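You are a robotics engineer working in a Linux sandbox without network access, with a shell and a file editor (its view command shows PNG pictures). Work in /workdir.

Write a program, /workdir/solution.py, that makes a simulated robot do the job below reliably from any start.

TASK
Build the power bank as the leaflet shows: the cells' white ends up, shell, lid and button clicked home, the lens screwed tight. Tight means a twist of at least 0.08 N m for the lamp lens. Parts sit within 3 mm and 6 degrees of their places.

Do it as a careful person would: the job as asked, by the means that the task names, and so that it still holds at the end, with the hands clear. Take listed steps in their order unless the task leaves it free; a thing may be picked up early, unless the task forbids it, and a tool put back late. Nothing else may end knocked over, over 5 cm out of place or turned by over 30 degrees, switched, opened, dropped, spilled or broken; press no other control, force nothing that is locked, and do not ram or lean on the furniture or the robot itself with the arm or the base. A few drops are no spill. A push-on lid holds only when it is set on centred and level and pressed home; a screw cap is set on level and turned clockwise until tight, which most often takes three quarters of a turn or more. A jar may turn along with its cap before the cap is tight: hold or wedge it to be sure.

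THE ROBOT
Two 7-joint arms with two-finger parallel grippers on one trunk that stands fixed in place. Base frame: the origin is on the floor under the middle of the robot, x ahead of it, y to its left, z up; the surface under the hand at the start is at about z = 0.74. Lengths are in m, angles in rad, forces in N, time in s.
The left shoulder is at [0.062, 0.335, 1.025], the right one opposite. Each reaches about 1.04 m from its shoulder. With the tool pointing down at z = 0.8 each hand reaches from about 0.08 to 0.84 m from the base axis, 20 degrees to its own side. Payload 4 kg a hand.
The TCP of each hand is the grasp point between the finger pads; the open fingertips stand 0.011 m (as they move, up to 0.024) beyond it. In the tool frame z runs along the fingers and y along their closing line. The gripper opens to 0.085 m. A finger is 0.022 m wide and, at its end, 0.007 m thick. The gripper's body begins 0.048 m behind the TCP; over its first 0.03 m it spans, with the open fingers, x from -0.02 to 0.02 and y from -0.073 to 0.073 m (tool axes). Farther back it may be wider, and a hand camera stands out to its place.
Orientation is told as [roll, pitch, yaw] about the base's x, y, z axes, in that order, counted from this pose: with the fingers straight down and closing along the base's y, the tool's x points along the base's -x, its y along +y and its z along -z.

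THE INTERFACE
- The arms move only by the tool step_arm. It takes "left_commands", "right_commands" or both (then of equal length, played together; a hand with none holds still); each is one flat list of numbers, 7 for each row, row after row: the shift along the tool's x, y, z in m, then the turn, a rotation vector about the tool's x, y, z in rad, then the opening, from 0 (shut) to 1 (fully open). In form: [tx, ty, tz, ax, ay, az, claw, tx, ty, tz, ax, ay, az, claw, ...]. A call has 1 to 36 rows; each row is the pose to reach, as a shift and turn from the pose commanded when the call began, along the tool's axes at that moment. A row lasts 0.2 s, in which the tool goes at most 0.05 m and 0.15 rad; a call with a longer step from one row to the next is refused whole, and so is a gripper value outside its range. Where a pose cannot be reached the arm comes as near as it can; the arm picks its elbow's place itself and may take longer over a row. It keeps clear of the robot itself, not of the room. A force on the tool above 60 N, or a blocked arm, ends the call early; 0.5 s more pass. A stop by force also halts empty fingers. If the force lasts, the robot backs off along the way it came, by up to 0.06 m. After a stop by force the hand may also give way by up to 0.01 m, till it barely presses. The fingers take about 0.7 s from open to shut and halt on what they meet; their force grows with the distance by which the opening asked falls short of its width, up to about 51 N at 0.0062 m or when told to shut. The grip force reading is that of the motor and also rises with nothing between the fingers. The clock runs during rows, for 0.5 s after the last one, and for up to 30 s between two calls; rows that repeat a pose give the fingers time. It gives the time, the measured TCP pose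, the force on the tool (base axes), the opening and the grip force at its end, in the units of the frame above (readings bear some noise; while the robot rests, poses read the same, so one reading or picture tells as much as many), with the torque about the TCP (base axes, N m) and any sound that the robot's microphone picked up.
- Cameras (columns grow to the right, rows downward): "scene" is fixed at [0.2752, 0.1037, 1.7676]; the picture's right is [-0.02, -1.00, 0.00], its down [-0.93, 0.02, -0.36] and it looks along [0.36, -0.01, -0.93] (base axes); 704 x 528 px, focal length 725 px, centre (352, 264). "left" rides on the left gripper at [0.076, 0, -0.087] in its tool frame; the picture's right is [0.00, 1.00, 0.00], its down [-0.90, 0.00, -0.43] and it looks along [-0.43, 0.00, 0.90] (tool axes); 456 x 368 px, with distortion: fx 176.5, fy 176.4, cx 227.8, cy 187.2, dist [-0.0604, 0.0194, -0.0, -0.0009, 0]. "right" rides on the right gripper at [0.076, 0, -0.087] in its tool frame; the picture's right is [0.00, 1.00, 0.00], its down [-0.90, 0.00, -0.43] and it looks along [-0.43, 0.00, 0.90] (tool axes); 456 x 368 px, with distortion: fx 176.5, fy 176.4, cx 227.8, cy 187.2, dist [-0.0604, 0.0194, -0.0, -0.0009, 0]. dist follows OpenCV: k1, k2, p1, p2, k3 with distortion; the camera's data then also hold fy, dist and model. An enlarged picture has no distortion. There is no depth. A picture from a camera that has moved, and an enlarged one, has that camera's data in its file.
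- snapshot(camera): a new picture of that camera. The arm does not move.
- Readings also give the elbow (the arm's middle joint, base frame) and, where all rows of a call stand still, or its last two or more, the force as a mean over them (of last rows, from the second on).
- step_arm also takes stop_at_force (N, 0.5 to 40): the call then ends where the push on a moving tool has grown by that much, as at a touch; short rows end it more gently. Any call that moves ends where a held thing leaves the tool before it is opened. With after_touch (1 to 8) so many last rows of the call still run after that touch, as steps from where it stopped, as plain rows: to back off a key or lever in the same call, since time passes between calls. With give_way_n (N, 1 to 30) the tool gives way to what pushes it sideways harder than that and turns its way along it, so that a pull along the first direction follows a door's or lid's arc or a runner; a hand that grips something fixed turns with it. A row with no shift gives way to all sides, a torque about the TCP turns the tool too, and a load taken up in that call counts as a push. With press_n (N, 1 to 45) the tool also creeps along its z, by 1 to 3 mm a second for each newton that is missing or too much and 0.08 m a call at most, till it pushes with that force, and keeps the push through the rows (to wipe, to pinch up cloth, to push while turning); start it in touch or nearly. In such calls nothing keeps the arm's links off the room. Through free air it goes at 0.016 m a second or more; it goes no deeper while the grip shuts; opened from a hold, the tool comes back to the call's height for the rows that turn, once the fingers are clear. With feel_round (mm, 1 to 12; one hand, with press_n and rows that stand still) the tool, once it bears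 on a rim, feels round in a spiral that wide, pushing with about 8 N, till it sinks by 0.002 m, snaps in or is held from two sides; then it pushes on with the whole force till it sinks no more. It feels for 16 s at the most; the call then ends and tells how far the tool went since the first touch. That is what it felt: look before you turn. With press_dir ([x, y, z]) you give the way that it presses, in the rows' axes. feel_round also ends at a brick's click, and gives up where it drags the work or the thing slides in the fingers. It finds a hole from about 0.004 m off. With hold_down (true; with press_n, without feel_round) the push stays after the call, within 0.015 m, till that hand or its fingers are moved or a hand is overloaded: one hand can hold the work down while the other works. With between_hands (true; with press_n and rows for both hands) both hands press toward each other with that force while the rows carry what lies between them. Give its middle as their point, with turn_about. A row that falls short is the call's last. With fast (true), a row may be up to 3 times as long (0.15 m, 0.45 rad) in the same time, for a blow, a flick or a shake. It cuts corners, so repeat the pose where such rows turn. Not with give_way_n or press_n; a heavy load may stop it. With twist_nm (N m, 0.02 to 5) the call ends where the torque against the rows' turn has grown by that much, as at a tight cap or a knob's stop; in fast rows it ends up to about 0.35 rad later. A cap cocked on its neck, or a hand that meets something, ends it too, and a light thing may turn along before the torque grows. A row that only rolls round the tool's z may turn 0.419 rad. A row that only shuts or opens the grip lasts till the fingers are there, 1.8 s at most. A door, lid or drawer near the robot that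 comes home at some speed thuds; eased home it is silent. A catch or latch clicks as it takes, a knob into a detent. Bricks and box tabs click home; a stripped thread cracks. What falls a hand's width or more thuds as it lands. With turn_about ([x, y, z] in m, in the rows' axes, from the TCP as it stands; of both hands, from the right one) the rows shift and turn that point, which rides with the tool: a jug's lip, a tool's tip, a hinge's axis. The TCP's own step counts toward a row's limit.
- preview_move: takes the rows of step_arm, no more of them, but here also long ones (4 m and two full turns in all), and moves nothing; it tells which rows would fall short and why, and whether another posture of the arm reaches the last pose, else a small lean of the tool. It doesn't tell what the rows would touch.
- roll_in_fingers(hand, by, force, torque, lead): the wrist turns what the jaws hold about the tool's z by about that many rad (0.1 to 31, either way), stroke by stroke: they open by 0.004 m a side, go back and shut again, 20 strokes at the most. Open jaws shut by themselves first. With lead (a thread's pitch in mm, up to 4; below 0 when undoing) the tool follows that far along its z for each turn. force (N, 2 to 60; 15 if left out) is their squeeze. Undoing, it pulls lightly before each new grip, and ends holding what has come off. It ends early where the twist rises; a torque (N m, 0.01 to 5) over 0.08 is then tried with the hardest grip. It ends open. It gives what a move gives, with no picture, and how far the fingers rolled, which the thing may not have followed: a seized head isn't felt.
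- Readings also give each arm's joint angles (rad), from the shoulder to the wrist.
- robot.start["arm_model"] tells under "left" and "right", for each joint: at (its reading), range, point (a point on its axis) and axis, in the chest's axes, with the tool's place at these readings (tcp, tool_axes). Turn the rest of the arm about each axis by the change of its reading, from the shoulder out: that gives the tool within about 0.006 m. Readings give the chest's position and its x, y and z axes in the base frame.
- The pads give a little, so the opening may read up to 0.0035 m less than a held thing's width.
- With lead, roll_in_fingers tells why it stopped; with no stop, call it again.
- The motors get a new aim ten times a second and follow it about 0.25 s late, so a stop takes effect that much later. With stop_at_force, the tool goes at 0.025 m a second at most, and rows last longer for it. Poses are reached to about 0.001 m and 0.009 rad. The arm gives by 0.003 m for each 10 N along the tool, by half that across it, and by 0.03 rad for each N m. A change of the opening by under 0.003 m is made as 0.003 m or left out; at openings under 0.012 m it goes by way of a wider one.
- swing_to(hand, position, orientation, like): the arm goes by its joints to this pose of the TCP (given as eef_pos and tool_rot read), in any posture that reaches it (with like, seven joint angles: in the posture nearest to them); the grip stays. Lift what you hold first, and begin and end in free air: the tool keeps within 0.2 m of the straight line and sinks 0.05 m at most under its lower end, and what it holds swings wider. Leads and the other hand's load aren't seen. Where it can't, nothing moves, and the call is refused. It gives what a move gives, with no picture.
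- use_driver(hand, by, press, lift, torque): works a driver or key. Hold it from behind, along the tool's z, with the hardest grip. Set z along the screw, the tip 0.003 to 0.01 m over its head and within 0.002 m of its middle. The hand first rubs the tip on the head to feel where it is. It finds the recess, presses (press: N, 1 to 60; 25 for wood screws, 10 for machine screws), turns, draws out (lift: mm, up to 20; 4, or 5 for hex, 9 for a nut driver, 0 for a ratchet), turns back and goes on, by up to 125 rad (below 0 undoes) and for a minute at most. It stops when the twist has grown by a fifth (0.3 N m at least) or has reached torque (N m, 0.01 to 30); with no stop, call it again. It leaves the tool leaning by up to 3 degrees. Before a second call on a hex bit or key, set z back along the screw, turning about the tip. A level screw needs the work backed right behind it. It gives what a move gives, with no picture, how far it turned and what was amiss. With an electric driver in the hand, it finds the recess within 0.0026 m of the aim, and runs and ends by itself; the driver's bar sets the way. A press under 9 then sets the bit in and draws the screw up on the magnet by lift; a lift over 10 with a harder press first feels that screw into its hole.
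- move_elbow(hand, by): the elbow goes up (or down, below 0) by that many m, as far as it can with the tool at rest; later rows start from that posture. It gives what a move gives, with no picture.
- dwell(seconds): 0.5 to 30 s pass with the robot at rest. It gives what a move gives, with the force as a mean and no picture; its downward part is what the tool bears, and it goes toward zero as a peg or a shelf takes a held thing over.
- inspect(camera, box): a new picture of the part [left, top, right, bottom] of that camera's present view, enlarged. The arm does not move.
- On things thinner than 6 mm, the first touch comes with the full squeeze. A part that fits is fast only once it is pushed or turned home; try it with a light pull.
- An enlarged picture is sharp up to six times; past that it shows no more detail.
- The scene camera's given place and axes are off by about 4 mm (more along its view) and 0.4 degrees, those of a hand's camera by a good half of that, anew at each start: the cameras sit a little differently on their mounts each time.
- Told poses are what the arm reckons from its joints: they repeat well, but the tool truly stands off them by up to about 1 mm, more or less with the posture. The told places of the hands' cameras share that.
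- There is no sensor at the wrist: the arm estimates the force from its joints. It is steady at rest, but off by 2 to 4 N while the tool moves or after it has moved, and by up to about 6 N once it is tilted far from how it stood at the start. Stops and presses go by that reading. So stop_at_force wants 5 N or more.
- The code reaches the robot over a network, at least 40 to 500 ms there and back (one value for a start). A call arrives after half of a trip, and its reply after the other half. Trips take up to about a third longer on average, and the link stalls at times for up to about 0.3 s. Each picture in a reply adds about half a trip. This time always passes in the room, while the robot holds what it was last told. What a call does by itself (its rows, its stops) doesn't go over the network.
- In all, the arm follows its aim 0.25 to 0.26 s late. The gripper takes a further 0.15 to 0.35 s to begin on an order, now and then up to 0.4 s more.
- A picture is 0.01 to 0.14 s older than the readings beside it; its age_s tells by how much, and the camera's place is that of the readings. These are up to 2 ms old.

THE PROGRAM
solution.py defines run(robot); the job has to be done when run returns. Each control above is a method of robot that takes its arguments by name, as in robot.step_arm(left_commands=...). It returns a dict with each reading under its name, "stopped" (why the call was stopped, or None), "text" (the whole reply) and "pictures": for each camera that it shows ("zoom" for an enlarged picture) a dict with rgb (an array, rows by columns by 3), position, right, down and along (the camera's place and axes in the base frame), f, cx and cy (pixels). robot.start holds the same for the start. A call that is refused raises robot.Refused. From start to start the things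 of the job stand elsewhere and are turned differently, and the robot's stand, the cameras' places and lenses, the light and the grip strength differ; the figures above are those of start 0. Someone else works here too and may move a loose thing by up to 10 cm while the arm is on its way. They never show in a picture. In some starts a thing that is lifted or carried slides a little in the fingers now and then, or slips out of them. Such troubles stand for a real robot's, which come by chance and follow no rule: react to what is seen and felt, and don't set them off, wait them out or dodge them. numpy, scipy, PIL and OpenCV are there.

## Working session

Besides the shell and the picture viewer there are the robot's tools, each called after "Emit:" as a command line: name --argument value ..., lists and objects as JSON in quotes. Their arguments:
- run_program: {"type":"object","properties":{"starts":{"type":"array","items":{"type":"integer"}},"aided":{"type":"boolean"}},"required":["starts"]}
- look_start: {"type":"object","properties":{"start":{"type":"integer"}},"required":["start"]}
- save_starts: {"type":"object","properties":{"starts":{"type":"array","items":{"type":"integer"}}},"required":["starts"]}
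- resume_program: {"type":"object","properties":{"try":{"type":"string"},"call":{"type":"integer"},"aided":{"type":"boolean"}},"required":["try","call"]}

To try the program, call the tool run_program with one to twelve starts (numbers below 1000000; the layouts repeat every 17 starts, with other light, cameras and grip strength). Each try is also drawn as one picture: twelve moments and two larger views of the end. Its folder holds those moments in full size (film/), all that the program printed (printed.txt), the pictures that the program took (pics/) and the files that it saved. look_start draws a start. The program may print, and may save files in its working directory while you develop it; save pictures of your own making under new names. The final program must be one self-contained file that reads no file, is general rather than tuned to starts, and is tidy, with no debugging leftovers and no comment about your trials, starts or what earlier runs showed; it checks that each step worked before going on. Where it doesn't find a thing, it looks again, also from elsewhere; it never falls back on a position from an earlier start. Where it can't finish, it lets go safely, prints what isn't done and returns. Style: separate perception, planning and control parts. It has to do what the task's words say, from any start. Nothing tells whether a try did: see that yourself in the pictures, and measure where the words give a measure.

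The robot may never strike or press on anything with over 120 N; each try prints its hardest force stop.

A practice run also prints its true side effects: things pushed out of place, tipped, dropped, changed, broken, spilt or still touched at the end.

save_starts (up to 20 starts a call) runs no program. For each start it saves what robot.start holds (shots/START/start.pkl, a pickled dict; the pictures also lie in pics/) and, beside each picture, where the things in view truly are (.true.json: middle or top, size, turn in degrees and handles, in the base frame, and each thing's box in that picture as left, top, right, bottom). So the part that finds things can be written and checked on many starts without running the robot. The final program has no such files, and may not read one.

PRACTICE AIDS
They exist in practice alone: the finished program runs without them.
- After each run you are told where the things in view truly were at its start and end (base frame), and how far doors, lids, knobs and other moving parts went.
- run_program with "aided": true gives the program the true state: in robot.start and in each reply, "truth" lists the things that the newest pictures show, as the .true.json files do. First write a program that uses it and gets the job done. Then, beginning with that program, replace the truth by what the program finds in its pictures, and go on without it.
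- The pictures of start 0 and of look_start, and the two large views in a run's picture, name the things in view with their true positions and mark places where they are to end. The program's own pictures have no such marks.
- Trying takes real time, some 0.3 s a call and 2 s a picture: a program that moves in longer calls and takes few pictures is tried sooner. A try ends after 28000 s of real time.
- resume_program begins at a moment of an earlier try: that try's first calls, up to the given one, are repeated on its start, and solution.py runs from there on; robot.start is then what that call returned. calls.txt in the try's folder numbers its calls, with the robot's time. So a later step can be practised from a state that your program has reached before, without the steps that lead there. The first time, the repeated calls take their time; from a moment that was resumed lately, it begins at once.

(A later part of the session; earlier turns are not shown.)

```bash
cd /workdir && wc -l src/*.py dev/*.py
```

```text
  108 src/a_geometry.py
  191 src/b_models.py
  265 src/c_vision.py
   34 src/d_kinematics.py
   76 src/f_arm.py
   33 dev/d1.py
   31 dev/d2.py
   29 dev/d3.py
   18 dev/d4.py
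   18 dev/d5.py
   47 dev/dims.py
   71 dev/explore1.py
   38 dev/explore2.py
   22 dev/m1.py
   16 dev/m2.py
   17 dev/m3.py
   16 dev/m4.py
   42 dev/mech.py
   24 dev/off.py
   71 dev/old_kinematics.py
   37 dev/old_models.py
   65 dev/old_vision.py
   45 dev/q.py
   51 dev/quick.py
   38 dev/s1.py
   15 dev/t_cal.py
 1418 total
```

```bash
cd /workdir && cat src/a_geometry.py src/b_models.py
```

```text
"""Builds the power bank: cells, contact cover, board, shell, lid, lens and button.

Perception finds the parts by colour and fits their known shapes to the edges in the hand cameras'
pictures. Planning picks arm, grip and set-down places that are in reach and clear of everything else.
Control carries that out with guarded moves and checks every step by sight, touch and sound.
Poses are 4 x 4 matrices, lengths are in metres.
"""
import itertools
from dataclasses import dataclass, replace

import cv2
import numpy as np
from scipy.optimize import least_squares
from scipy.spatial.transform import Rotation

MM = 0.001
DEG = np.pi / 180
X, Y, Z = np.eye(3)
TOOL_DOWN = np.diag([-1.0, 1.0, -1.0])


class Trouble(Exception):
    """A step did not work out."""


# ======================================================================================== geometry

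def unit(v):
    return np.asarray(v, float) / np.linalg.norm(v)


def turn(vector):
    """Rotation matrix of a rotation vector."""
    return cv2.Rodrigues(np.asarray(vector, float))[0]


def turn_vector(rotation):
    return Rotation.from_matrix(rotation).as_rotvec()


def turn_onto(a, b):
    """The least rotation that takes direction a to direction b."""
    axis = np.cross(a, b)
    if np.linalg.norm(axis) < 1e-9:
        return np.eye(3) if np.dot(a, b) > 0 else turn(np.pi * unit(np.cross(a, [0.6, 0.8, 0.1])))
    return turn(unit(axis) * angle_between(a, b))


def angle_between(a, b):
    return float(np.arctan2(np.linalg.norm(np.cross(a, b)), np.dot(a, b)))


def wrap(angle):
    return (angle + np.pi) % (2 * np.pi) - np.pi


def make_pose(position=(0, 0, 0), rotation=None):
    pose = np.eye(4)
    pose[:3, 3] = position
    if rotation is not None:
        pose[:3, :3] = rotation
    return pose


def inverse(pose):
    return make_pose(-pose[:3, :3].T @ pose[:3, 3], pose[:3, :3].T)


def apply(pose, points):
    return np.asarray(points, float) @ pose[:3, :3].T + pose[:3, 3]


def shifted(pose, shift):
    """The pose moved along the axes of the frame that it is given in."""
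    return make_pose(pose[:3, 3] + shift, pose[:3, :3])


def nudged(pose, step):
    """The pose after a shift and a turn (six numbers) along its own axes."""
    return pose @ make_pose(step[:3], turn(step[3:]))


def difference(a, b):
    """The step that nudges pose a into pose b."""
    relative = inverse(a) @ b
    return np.r_[relative[:3, 3], turn_vector(relative[:3, :3])]


def tool_down(position, yaw=0.0):
    return make_pose(position, turn(yaw * Z) @ TOOL_DOWN)


def box_corners(low, high):
    return np.array(list(itertools.product(*zip(low, high))), float)


def tilt_and_roll(start, goal):
    """The turn from one pose to another, split into a tilt of the z axis and a roll about it."""
    tilt = turn_onto(start[:3, 2], goal[:3, 2])
    rest = (tilt @ start[:3, :3]).T @ goal[:3, :3]
    return turn_vector(tilt), np.arctan2(rest[1, 0], rest[0, 0])


def between(start, goal, shares, roll):
    """Poses at these shares of the straight way from start to goal, rolling about z by that much in all."""
    tilt = tilt_and_roll(start, goal)[0]
    return [make_pose(start[:3, 3] + s * (goal[:3, 3] - start[:3, 3]), turn(s * tilt) @ start[:3, :3] @ turn(s * roll * Z))
            for s in shares]
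# ======================================================================================== shapes of things
# Sizes are given in mm. A part's own frame has its origin at the middle of its foot, and x along its length.

# Colour channels, as weights on R, G and B, in which a surface stands out from what is round it.
CHANNELS = {
    "bright": (0.3, 0.4, 0.3), "dark": (-0.3, -0.4, -0.3), "purple": (0.3, -1.0, 0.7), "warm": (0.7, -0.5, -0.2),
    "blue": (-0.4, -0.3, 0.7), "yellow": (0.35, 0.35, -0.7), "green": (-0.6, 1.0, -0.4), "any": None,
}


@dataclass
class Patch:
    """A convex shape whose outline shows as an edge while the cosine between normal and line of sight is in range."""
    points: np.ndarray
    channel: str
    normal: np.ndarray = None
    facing: tuple = (0.25, 1.0)
    exact: bool = True


@dataclass
class Mark:
    """Print that tells a part's look-alike ends apart: points on it, points off it, and the surface's normals."""
    on: np.ndarray
    off: np.ndarray
    normals: np.ndarray
    channel: str
    contrast: float


@dataclass
class Kind:
    """How a kind of part looks, the room it takes, and which of its sides may be on top."""
    name: str
    boxes: np.ndarray
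    patches: list
    symmetry: int = 2
    tops: tuple = (Z,)
    twins: tuple = ()
    mark: Mark = None
    detail: float = 1.5 * MM

    def __post_init__(self):
        self.low, self.high = self.boxes[:, 0].min(0), self.boxes[:, 1].max(0)
        self.middle = (self.low + self.high) / 2
        self.radius = np.linalg.norm(self.high - self.middle)
        self.round = self.symmetry > 4
        self.skin = np.concatenate([surface_points(low, high, self.round) for low, high in self.boxes])

    def turned(self, vector):
        """The part's pose after a turn about its middle, in its own frame."""
        return make_pose(self.middle - turn(vector) @ self.middle, turn(vector))

    def resting(self, top, yaw, floor_point):
        """The pose with that side on top and its middle above a point on the floor."""
        rotation = turn(yaw * Z) @ turn_onto(top, Z)
        height = ((self.middle - self.skin) @ top).max()
        return make_pose(floor_point + height * Z - rotation @ self.middle, rotation)


@dataclass(eq=False)
class Part:
    kind: Kind
    pose: np.ndarray
    told_apart: bool = False

    @property
    def middle(self):
        return apply(self.pose, self.kind.middle)

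    @property
    def skin(self):
        return apply(self.pose, self.kind.skin)

    @property
    def body(self):
        return self.pose, self.kind.boxes


def rectangle(length, width, z, x=0.0, y=0.0):
    return np.array([[x + i * length / 2, y + j * width / 2, z] for i in (-1, 1) for j in (-1, 1)]) * MM


def circle(diameter, z, x=0.0, y=0.0, count=36):
    angles = np.arange(count) * 2 * np.pi / count
    return np.c_[x + diameter / 2 * np.cos(angles), y + diameter / 2 * np.sin(angles), np.full(count, z)] * MM


def block(length, width, bottom, top):
    return np.r_[rectangle(length, width, bottom), rectangle(length, width, top)]


def cylinder(diameter, bottom, top):
    return np.r_[circle(diameter, bottom), circle(diameter, top)]


def box(length, width, bottom, top, x=0.0, y=0.0):
    return np.array([[[x - length / 2, y - width / 2, bottom], [x + length / 2, y + width / 2, top]]]) * MM


def grid(*axes):
    return np.array(list(itertools.product(*axes)), float)


def surface_points(low, high, is_round):
    axes = [np.linspace(a, b, int((b - a) / (5 * MM)) + 2) for a, b in zip(low, high)]
    if is_round:
        return np.concatenate([circle((high - low)[0] / MM, z / MM, count=24) for z in axes[2]] + [[high * Z]])
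    points = grid(*axes)
    return points[(np.isclose(points, low) | np.isclose(points, high)).any(1)]


POCKETS = [(0, 11.5), (0, -11.5), (24, 11.5), (-24, 11.5), (24, -11.5), (-24, -11.5)]
LETTERING = grid(np.linspace(-24, 24, 97), (-28, 28), np.linspace(42, 47, 8)) * MM

MAT = Kind("mat", box(658, 298, -6, 0), [Patch(rectangle(658, 298, 0), "green", Z)])
STAND = Kind("board's stand", box(70, 42, -8, 0), [])
HOLDER = Kind(
    "holder", np.r_[box(100, 72, 0, 12), box(78, 50, 12, 20)],
    [Patch(block(84, 56, 6, 12), "dark", exact=False), Patch(rectangle(75.8, 47.8, 20), "bright", Z),
     *(Patch(circle(21.66, 20, *pocket), "dark", Z) for pocket in POCKETS),
     *(Patch(circle(10.1, 5, *pocket), "bright", Z, (0.92, 1)) for pocket in POCKETS)])
CELL = Kind(
    "cell", box(18.4, 18.4, 0, 65),
    [Patch(cylinder(18.5, 0.8, 63.2), "purple"), Patch(circle(15, 64.2), "bright", Z, (0.4, 1))],
    symmetry=24, tops=(Z, X), twins=(np.pi * X,),
    mark=Mark(circle(18.4, 58), circle(18.4, 45), circle(2 / MM, 0), "bright", 0.3))
COVER = Kind(
    "cover", np.r_[box(77, 49, 0, 11), box(4, 4, 11, 18, -29), box(4, 4, 11, 18, 29)],
    [Patch(block(77, 49, 0, 10.9), "bright"), Patch(rectangle(77, 49, 10.9), "bright", Z),
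     *(Patch(rectangle(64, 8, 11, 0, y), "any", Z) for y in (-11.5, 11.5))])
BOARD = Kind(
    "board", np.r_[box(70, 42, 0, 1.6), box(16, 16, 1.6, 10.6)],
    [Patch(block(70, 42, 0, 1.6), "any"), Patch(rectangle(15.7, 15.7, 10.6), "bright", Z),
     Patch(rectangle(12.9, 6, 10.6), "dark", Z), *(Patch(circle(5.3, 1.6, x), "any", Z) for x in (-29, 29))],
    symmetry=1, twins=(np.pi * Z,),
    mark=Mark(rectangle(6, 0.4, 10.6, 0, 1.2), rectangle(6, 0.4, 10.6, 0, -1.4), Z, "blue", 0.2))
SHELL = Kind(
    "shell", np.r_[box(84, 2.5, 0, 74, 0, -26.75), box(84, 2.5, 0, 74, 0, 26.75), box(2.5, 56, 0, 74, -40.75), box(2.5, 56, 0, 74, 40.75)],
    [Patch(block(84, 56, 0, 74), "warm"), Patch(rectangle(84, 56, 74), "bright", Z, (0.6, 1)),
     Patch(rectangle(79, 51, 73), "dark", Z, (0.6, 1)),
     *(Patch(grid((-42, 42), [28 * side], (0, 74)) * MM, "warm", side * Y, (0.6, 1)) for side in (-1, 1))],
    tops=(Z, Y, X), twins=(np.pi * Y,),
    mark=Mark(LETTERING, LETTERING * [1, 1, -1] + 74 * MM * Z, np.sign(LETTERING * Y), "dark", 0.04))
LID = Kind(
    "lid", np.r_[box(78, 50, 0, 4.5), box(84, 56, 4.5, 14.7), box(18, 18, 14.7, 20.8, -23)],
    [Patch(block(84, 56, 4.3, 14.7), "dark"), Patch(rectangle(84, 56, 14.7), "any", Z),
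     Patch(circle(16, 20.8, -23), "bright", Z), Patch(circle(7.9, 20.8, -23), "yellow", Z),
     Patch(rectangle(15.1, 8.2, 14.7, 3), "bright", Z), Patch(rectangle(11, 2.2, 14.7, 3, 0.9), "blue", Z),
     Patch(rectangle(17, 17, 14.7, 27), "dark", Z)],
    symmetry=1)
LENS = Kind(
    "lens", np.r_[box(27.6, 27.6, 0, 14.3), box(16, 16, 14.3, 19)],
    [Patch(cylinder(27.2, 0, 14), "any"), Patch(circle(27.15, 14), "any", Z), Patch(circle(22.9, 14.3), "any", Z)],
    symmetry=24)
BUTTON = Kind(
    "button", box(14, 14, 0, 15),
    [Patch(np.r_[block(14, 14, 1, 14), block(12, 12, 0, 15)], "warm"),
     Patch(circle(6.1, 15), "bright", Z, (0.5, 1)), Patch(circle(3.9, 15), "dark", Z, (0.5, 1))],
    symmetry=4, tops=(Z, X), twins=(np.pi * X, *(side * np.pi / 2 * axis for axis in (X, Y) for side in (-1, 1))),
    mark=Mark(circle(5, 15), circle(9, 15), Z, "bright", 0.3))

TABLE = 0.74
MAT_TOP = TABLE + 6 * MM
MAT_COLOUR = np.array([82.0, 124.0, 102.0])

FULL_OPENING = 0.085
CAMERA_MOUNT = make_pose([0.076, 0, -0.087], turn(-25.5 * DEG * Y) @ turn(90 * DEG * Z))


def fingertip(opening):
    """How far the fingertips stand beyond the TCP: they swing forward as the gripper shuts."""
    return np.sqrt(0.0571 ** 2 - (opening / 2 - 0.005) ** 2) - 0.032


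def finger_boxes(opening):
    """Pads, their backings and their links, in the tool's frame."""
    gap, tip = opening / 2 / MM, fingertip(opening) / MM
    shapes = [(16, 6.8, tip - 3, tip), (22, 6.8, tip - 38, tip - 2.6), (15, 13.5, tip - 38, tip - 6), (36, 31, -60, tip - 37)]
    return np.concatenate([box(width, thickness, back, front, 0, side * (gap + thickness / 2))
                           for width, thickness, back, front in shapes for side in (-1, 1)])


PALM_BOXES = np.r_[box(40, 146, -105, -46), box(76, 76, -150, -62), box(26, 32, -126, -87, -42),
                   box(34, 32, -121, -87, 77), box(122, 102, -168, -143, 15), box(96, 96, -300, -168)]


def pad_faces(opening):
    """The pads' grey side faces, which the hand's own camera sees."""
    gap, tip = opening / 2 / MM, fingertip(opening) / MM
    return [Patch(grid([11], side * (gap + np.array([1.64, 6.73])), (tip - 37.4, tip - 3.4)) * MM, "bright", X) for side in (-1, 1)]
```

```bash
cd /workdir && cat src/c_vision.py
```

```text
# ======================================================================================== perception: fitting shapes

class View:
    """An enlarged (so undistorted) picture, with the poses of its camera and of the gripper in front of it."""

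    def __init__(self, picture, camera, tool, opening, gains):
        self.rgb = np.minimum(np.float32(picture["rgb"]) * np.float32(gains), 255)
        self.focal = picture["f"]
        self.centre = np.array([picture["cx"], picture["cy"]]) - 0.5
        self.size = np.array(self.rgb.shape[1::-1])
        self.camera, self.tool, self.eye = camera, tool, camera[:3, 3]
        self.fingers = tool, np.r_[finger_boxes(opening), PALM_BOXES[:1]] + np.array([[-MM], [MM]])
        self._channels = {}

    def project(self, points):
        local = (points - self.eye) @ self.camera[:3, :3]
        return self.focal * local[..., :2] / np.maximum(local[..., 2:], 1e-3) + self.centre

    def rays(self, pixels):
        """Directions through pixels, of unit length along the camera's axis."""
        flat = (np.asarray(pixels, float) - self.centre) / self.focal
        return np.concatenate([flat, np.ones_like(flat[..., :1])], -1) @ self.camera[:3, :3].T

    def on_plane(self, pixels, height):
        rays = self.rays(pixels)
        return self.eye + rays * (height - self.eye[2]) / np.minimum(rays[..., 2:], -1e-3)

    def scale(self, point):
        """Pixels per metre at a point."""
        return self.focal / max((point - self.eye) @ self.camera[:3, 2], 1e-3)

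    def shows(self, points, bodies):
        """Which points are in the picture and not behind any of the bodies, each a pose with boxes."""
        pixels = self.project(points)
        shown = ((pixels >= 3) & (pixels <= self.size - 4)).all(-1)
        for pose, boxes in bodies:
            eye, rays = (self.eye - pose[:3, 3]) @ pose[:3, :3], (points - self.eye) @ pose[:3, :3] + 1e-12
            crossings = (boxes[:, :, None] - eye) / rays
            enter, leave = crossings.min(1).max(-1), crossings.max(1).min(-1)
            shown &= ~((enter < leave) & (enter < 0.995) & (leave > 0)).any(0)
        return shown

    def channel(self, name):
        if name not in self._channels:
            plain = self.rgb if CHANNELS[name] is None else self.rgb @ np.float32(CHANNELS[name])
            self._channels[name] = cv2.GaussianBlur(plain, (0, 0), 0.9)
        return self._channels[name]

    def sample(self, name, pixels):
        where = np.float32(pixels).reshape(len(pixels), -1, 2)
        values = cv2.remap(self.channel(name), where, None, cv2.INTER_LINEAR, borderMode=cv2.BORDER_REPLICATE)
        return values.reshape(*pixels.shape[:-1], -1)


@dataclass
class Outline:
    """Points on the outlines of some patches, with their outward directions and the lengths they stand for."""
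    patches: list
    patch: np.ndarray
    points: np.ndarray
    outward: np.ndarray
    length: np.ndarray

    def only(self, mask):
        return Outline(self.patches, self.patch[mask], self.points[mask], self.outward[mask], self.length[mask])

    def by_channel(self):
        names = np.array([patch.channel for patch in self.patches])[self.patch]
        return [(name, names == name) for name in np.unique(names)]

    def weights(self):
        """Each point's share of a score, in which small patches count for more than their length."""
        totals = np.bincount(self.patch, self.length)
        return self.length / np.sqrt(np.maximum(totals, 30))[self.patch]


def outline(view, patches, pose, spacing=5.0):
    pieces = [(np.zeros(0, int), np.zeros((0, 3)), np.zeros((0, 2)), np.zeros(0))]
    for index, patch in enumerate(patches):
        corners = apply(pose, patch.points)
        if patch.normal is not None:
            if not patch.facing[0] <= pose[:3, :3] @ patch.normal @ unit(view.eye - corners.mean(0)) <= patch.facing[1]:
                continue
        pixels = view.project(corners)
        first = cv2.convexHull(np.float32(pixels), returnPoints=False).ravel()
        second = np.r_[first[1:], first[:1]]
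        along = pixels[second] - pixels[first]
        lengths = np.maximum(np.linalg.norm(along, axis=1), 1e-9)
        counts = np.clip((lengths / spacing).astype(int), 1, 100)
        side = np.repeat(np.arange(len(first)), counts)
        share = ((np.arange(len(side)) - (np.cumsum(counts) - counts)[side] + 0.5) / counts[side])[:, None]
        pieces.append((np.full(len(side), index), corners[first[side]] * (1 - share) + corners[second[side]] * share,
                       (along[:, ::-1] * [1, -1] / lengths[:, None])[side], (lengths / counts)[side]))
    return Outline(patches, *(np.concatenate(column) for column in zip(*pieces)))


def visible_outline(view, group, bodies):
    """The outlines of a group of parts, less what they hide of each other and what the bodies hide."""
    patches, pieces = [], []
    for part in group:
        piece = outline(view, part.kind.patches, part.pose)
        piece = piece.only(view.shows(piece.points, bodies + [other.body for other in group if other is not part]))
        pieces.append((piece.patch + len(patches), piece.points, piece.outward, piece.length))
        patches = patches + part.kind.patches
    return Outline(patches, *(np.concatenate(column) for column in zip(*pieces)))


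def find_edges(view, model, reach):
    """Searches across an outline for the step down of each patch's channel: its distance outward, and its steepness."""
    steps = np.arange(-reach - 2, reach + 3)
    across, along = model.outward[:, None, None], model.outward[:, None, None, ::-1] * [1, -1]
    where = view.project(model.points)[:, None, None] + steps[:, None, None] * across + np.array([[-2.0], [0], [2]]) * along
    slope = np.zeros((len(where), len(steps) - 2))
    for name, mask in model.by_channel():
        profile = view.sample(name, where[mask]).mean(2)
        drop = (profile[:, :-2] - profile[:, 2:]) / 2
        slope[mask] = np.sqrt((drop ** 2).mean(-1)) if name == "any" else drop[..., 0]
    inner = slope[:, 1:-1]
    peaks = np.where((inner >= slope[:, :-2]) & (inner >= slope[:, 2:]), np.maximum(inner, 0), 0)
    best = np.argmax(np.sqrt(peaks) * np.exp(-0.5 * (steps[2:-2] / reach) ** 2), axis=1)
    rows = np.arange(len(where))
    before, peak, after = slope[rows, best], slope[rows, best + 1], slope[rows, best + 2]
    fraction = np.clip(0.5 * (after - before) / np.maximum(2 * peak - before - after, 1e-6), -0.5, 0.5)
    return steps[2:-2][best] + fraction, np.clip((peaks[rows, best] - 0.6) / 1.5, 0, 1)


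@dataclass
class Fit:
    """Parts moved to suit a picture, the share of their outline that lies on edges, and how much outline was judged."""
    parts: list
    support: float = 0.0
    extent: float = 0.0

    @property
    def pose(self):
        return self.parts[0].pose

    @property
    def evidence(self):
        return (self.support - 0.4) * self.extent


def refine(view, group, slack, bodies, axes=np.eye(3), reaches=(9, 7, 5, 4, 3, 3)):
    """Moves a rigid group of parts onto the picture's edges. Slack is the shift and turn to be expected along the axes."""
    pivot, moved = group[0].middle, np.zeros(6)
    bodies = [body for body in bodies if body is view.fingers or np.linalg.norm((body[0][:3, 3] - pivot)[:2]) < 0.2]
    for count, reach in enumerate((*reaches, 3)):
        model = visible_outline(view, group, bodies)
        if count >= len(reaches) - 3:
            model = model.only(np.array([patch.exact for patch in model.patches])[model.patch])
        if model.length.sum() < 40:
            return Fit(group)
        offsets, strength = find_edges(view, model, reach)
        if count == len(reaches):
            break
        local = (model.points - view.eye) @ view.camera[:3, :3]
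        slopes = np.c_[model.outward, -(model.outward * local[:, :2]).sum(1) / local[:, 2]] * view.focal / local[:, 2:]
        slopes = slopes @ view.camera[:3, :3].T
        jacobian = np.c_[slopes @ axes, np.cross(model.points - pivot, slopes) @ axes] * slack
        step = np.zeros(6)
        for width in (reach / 2, reach / 4, reach / 6):
            weights = strength * model.length / 5 / (1 + ((offsets - jacobian @ step) / width) ** 2) ** 2
            step = np.linalg.solve(jacobian.T * weights @ jacobian + np.eye(6), jacobian.T * weights @ offsets - moved)
        moved += step
        shift, rotation = axes @ (step * slack)[:3], turn(axes @ (step * slack)[3:])
        motion = make_pose(pivot + shift - rotation @ pivot, rotation)
        group, pivot = [replace(part, pose=motion @ part.pose) for part in group], pivot + shift
    weights = model.weights()
    return Fit(group, weights @ (strength * np.exp(-(offsets / 1.6) ** 4)) / weights.sum(), weights.sum())


class EdgeMaps:
    """A shrunk picture's edge strength for each channel and each of 16 directions, padded for searching."""

    def __init__(self, view, shrink, margin):
        self.view, self.shrink, self.margin, self._maps = view, shrink, margin, {}

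    def windows(self, name):
        if name not in self._maps:
            small = cv2.resize(self.view.channel(name), None, fx=1 / self.shrink, fy=1 / self.shrink, interpolation=cv2.INTER_AREA)
            down, right = np.gradient(cv2.GaussianBlur(small, (0, 0), 0.8).reshape(*small.shape[:2], -1), axis=(0, 1))
            angles = np.arange(16)[:, None, None, None] * np.pi / 8
            drops = -(np.cos(angles) * right + np.sin(angles) * down)
            drops = np.sqrt((drops ** 2).mean(-1)) if name == "any" else drops[..., 0]
            strength = (drops - 0.7 * np.abs(np.roll(drops, 4, 0))) / (np.hypot(drops, np.roll(drops, 4, 0)) + 3)
            padded = np.pad(np.float32(strength.clip(-0.3, 1)), [(0, 0), *[(2 * self.margin, 2 * self.margin)] * 2])
            self._maps[name] = np.lib.stride_tricks.sliding_window_view(padded, [2 * self.margin + 1] * 2, axis=(1, 2))
        return self._maps[name]

    def best_shift(self, model):
        """The score of an outline at its best place within the margin, and the shift to there in pixels."""
        scores, weights = np.zeros([2 * self.margin + 1] * 2), np.float32(model.weights())
        direction = np.round(np.arctan2(model.outward[:, 1], model.outward[:, 0]) * 8 / np.pi).astype(int) % 16
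        pixels = np.round((self.view.project(model.points) + 0.5) / self.shrink - 0.5).astype(int) + self.margin
        for name, mask in model.by_channel():
            windows = self.windows(name)
            mask = mask & ((pixels >= 0) & (pixels < windows.shape[2:0:-1])).all(1)
            scores += np.tensordot(weights[mask], windows[direction[mask], pixels[mask, 1], pixels[mask, 0]], 1)
        row, column = np.unravel_index(scores.argmax(), scores.shape)
        return scores.max() / max(weights.sum(), 1e-6), (np.array([column, row]) - self.margin) * self.shrink


def search(view, guesses, radius, normal=Z, tries=3):
    """Slides guessed parts by up to a radius in a plane; returns the few that then lie best on the picture's edges."""
    middle, kind = guesses[0].middle, guesses[0].kind
    shrink = max(1.0, min(kind.radius / 22, kind.detail) * view.scale(middle), radius * view.scale(middle) / 40)
    maps = EdgeMaps(view, shrink, int(radius * view.scale(middle) / shrink) + 1)
    ranked = []
    for guess in guesses:
        score, shift = maps.best_shift(outline(view, kind.patches, guess.pose, 3 * shrink))
        ray = view.rays(view.project(guess.middle) + shift)
        place = view.eye + ray * ((guess.middle - view.eye) @ normal) / (ray @ normal)
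        ranked.append((score, replace(guess, pose=shifted(guess.pose, place - guess.middle))))
    best = []
    for _, guess in sorted(ranked, key=lambda entry: -entry[0]):
        if len(best) < tries and not any(alike(guess, other, 4 * MM, 20 * DEG) for other in best):
            best.append(guess)
    return best


def misfit(part, pose):
    """How far a part is from a pose, in metres and radians, allowing for its symmetry."""
    relative = inverse(pose) @ part.pose
    angle = angle_between(relative[:3, 2], Z)
    if not part.kind.round:
        roll = tilt_and_roll(np.eye(4), relative)[1]
        angle = np.hypot(angle, wrap(roll * part.kind.symmetry) / part.kind.symmetry)
    return np.linalg.norm(apply(relative, part.kind.middle) - part.kind.middle), angle


def alike(part, other, distance, angle):
    return all(np.less(misfit(part, other.pose), (distance, angle)))


def mark_contrast(view, kind, pose, bodies):
    """How clearly a part's mark shows where this pose has it, in units of what is needed; 0 where it is out of sight."""
    mark = kind.mark
    on, off = apply(pose, mark.on), apply(pose, mark.off)
    sight = (view.eye - on) / np.linalg.norm(view.eye - on, axis=1, keepdims=True)
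    seen = (((mark.normals @ pose[:3, :3].T) * sight).sum(1) > 0.22) & view.shows(on, bodies) & view.shows(off, bodies)
    if seen.mean() < 0.12:
        return 0.0
    on, off = view.project(on[seen]), view.project(off[seen])
    step = view.sample(mark.channel, on).mean() - view.sample(mark.channel, off).mean()
    return float(step / (view.sample("bright", off).mean() + 10) / mark.contrast)


def tell_apart(view, part, bodies):
    """Turns a part to the one of its look-alike poses in which its mark shows."""
    if part.kind.mark is None:
        part.told_apart = True
        return
    poses = [part.pose, *(part.pose @ part.kind.turned(twin) for twin in part.kind.twins)]
    contrasts = [mark_contrast(view, part.kind, pose, bodies) for pose in poses]
    if max(contrasts) > 1:
        part.pose, part.told_apart = poses[int(np.argmax(contrasts))], True


def calibrate(view, opening):
    """The camera's true pose on the tool, from where it sees its own fingers; None if it does not."""
    pads = Kind("pads", finger_boxes(opening)[2:4], pad_faces(opening), detail=0.6 * MM)
    along = view.camera[:3, 2]
    guesses = [Part(pads, shifted(view.tool, depth * along)) for depth in np.linspace(-8, 8, 17) * MM]
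    fit = refine(view, search(view, guesses, 6 * MM, along, tries=1), np.r_[[3 * MM] * 3, [0.5 * DEG] * 3], [])
    return inverse(fit.pose) @ view.camera if fit.support > 0.55 else None
```

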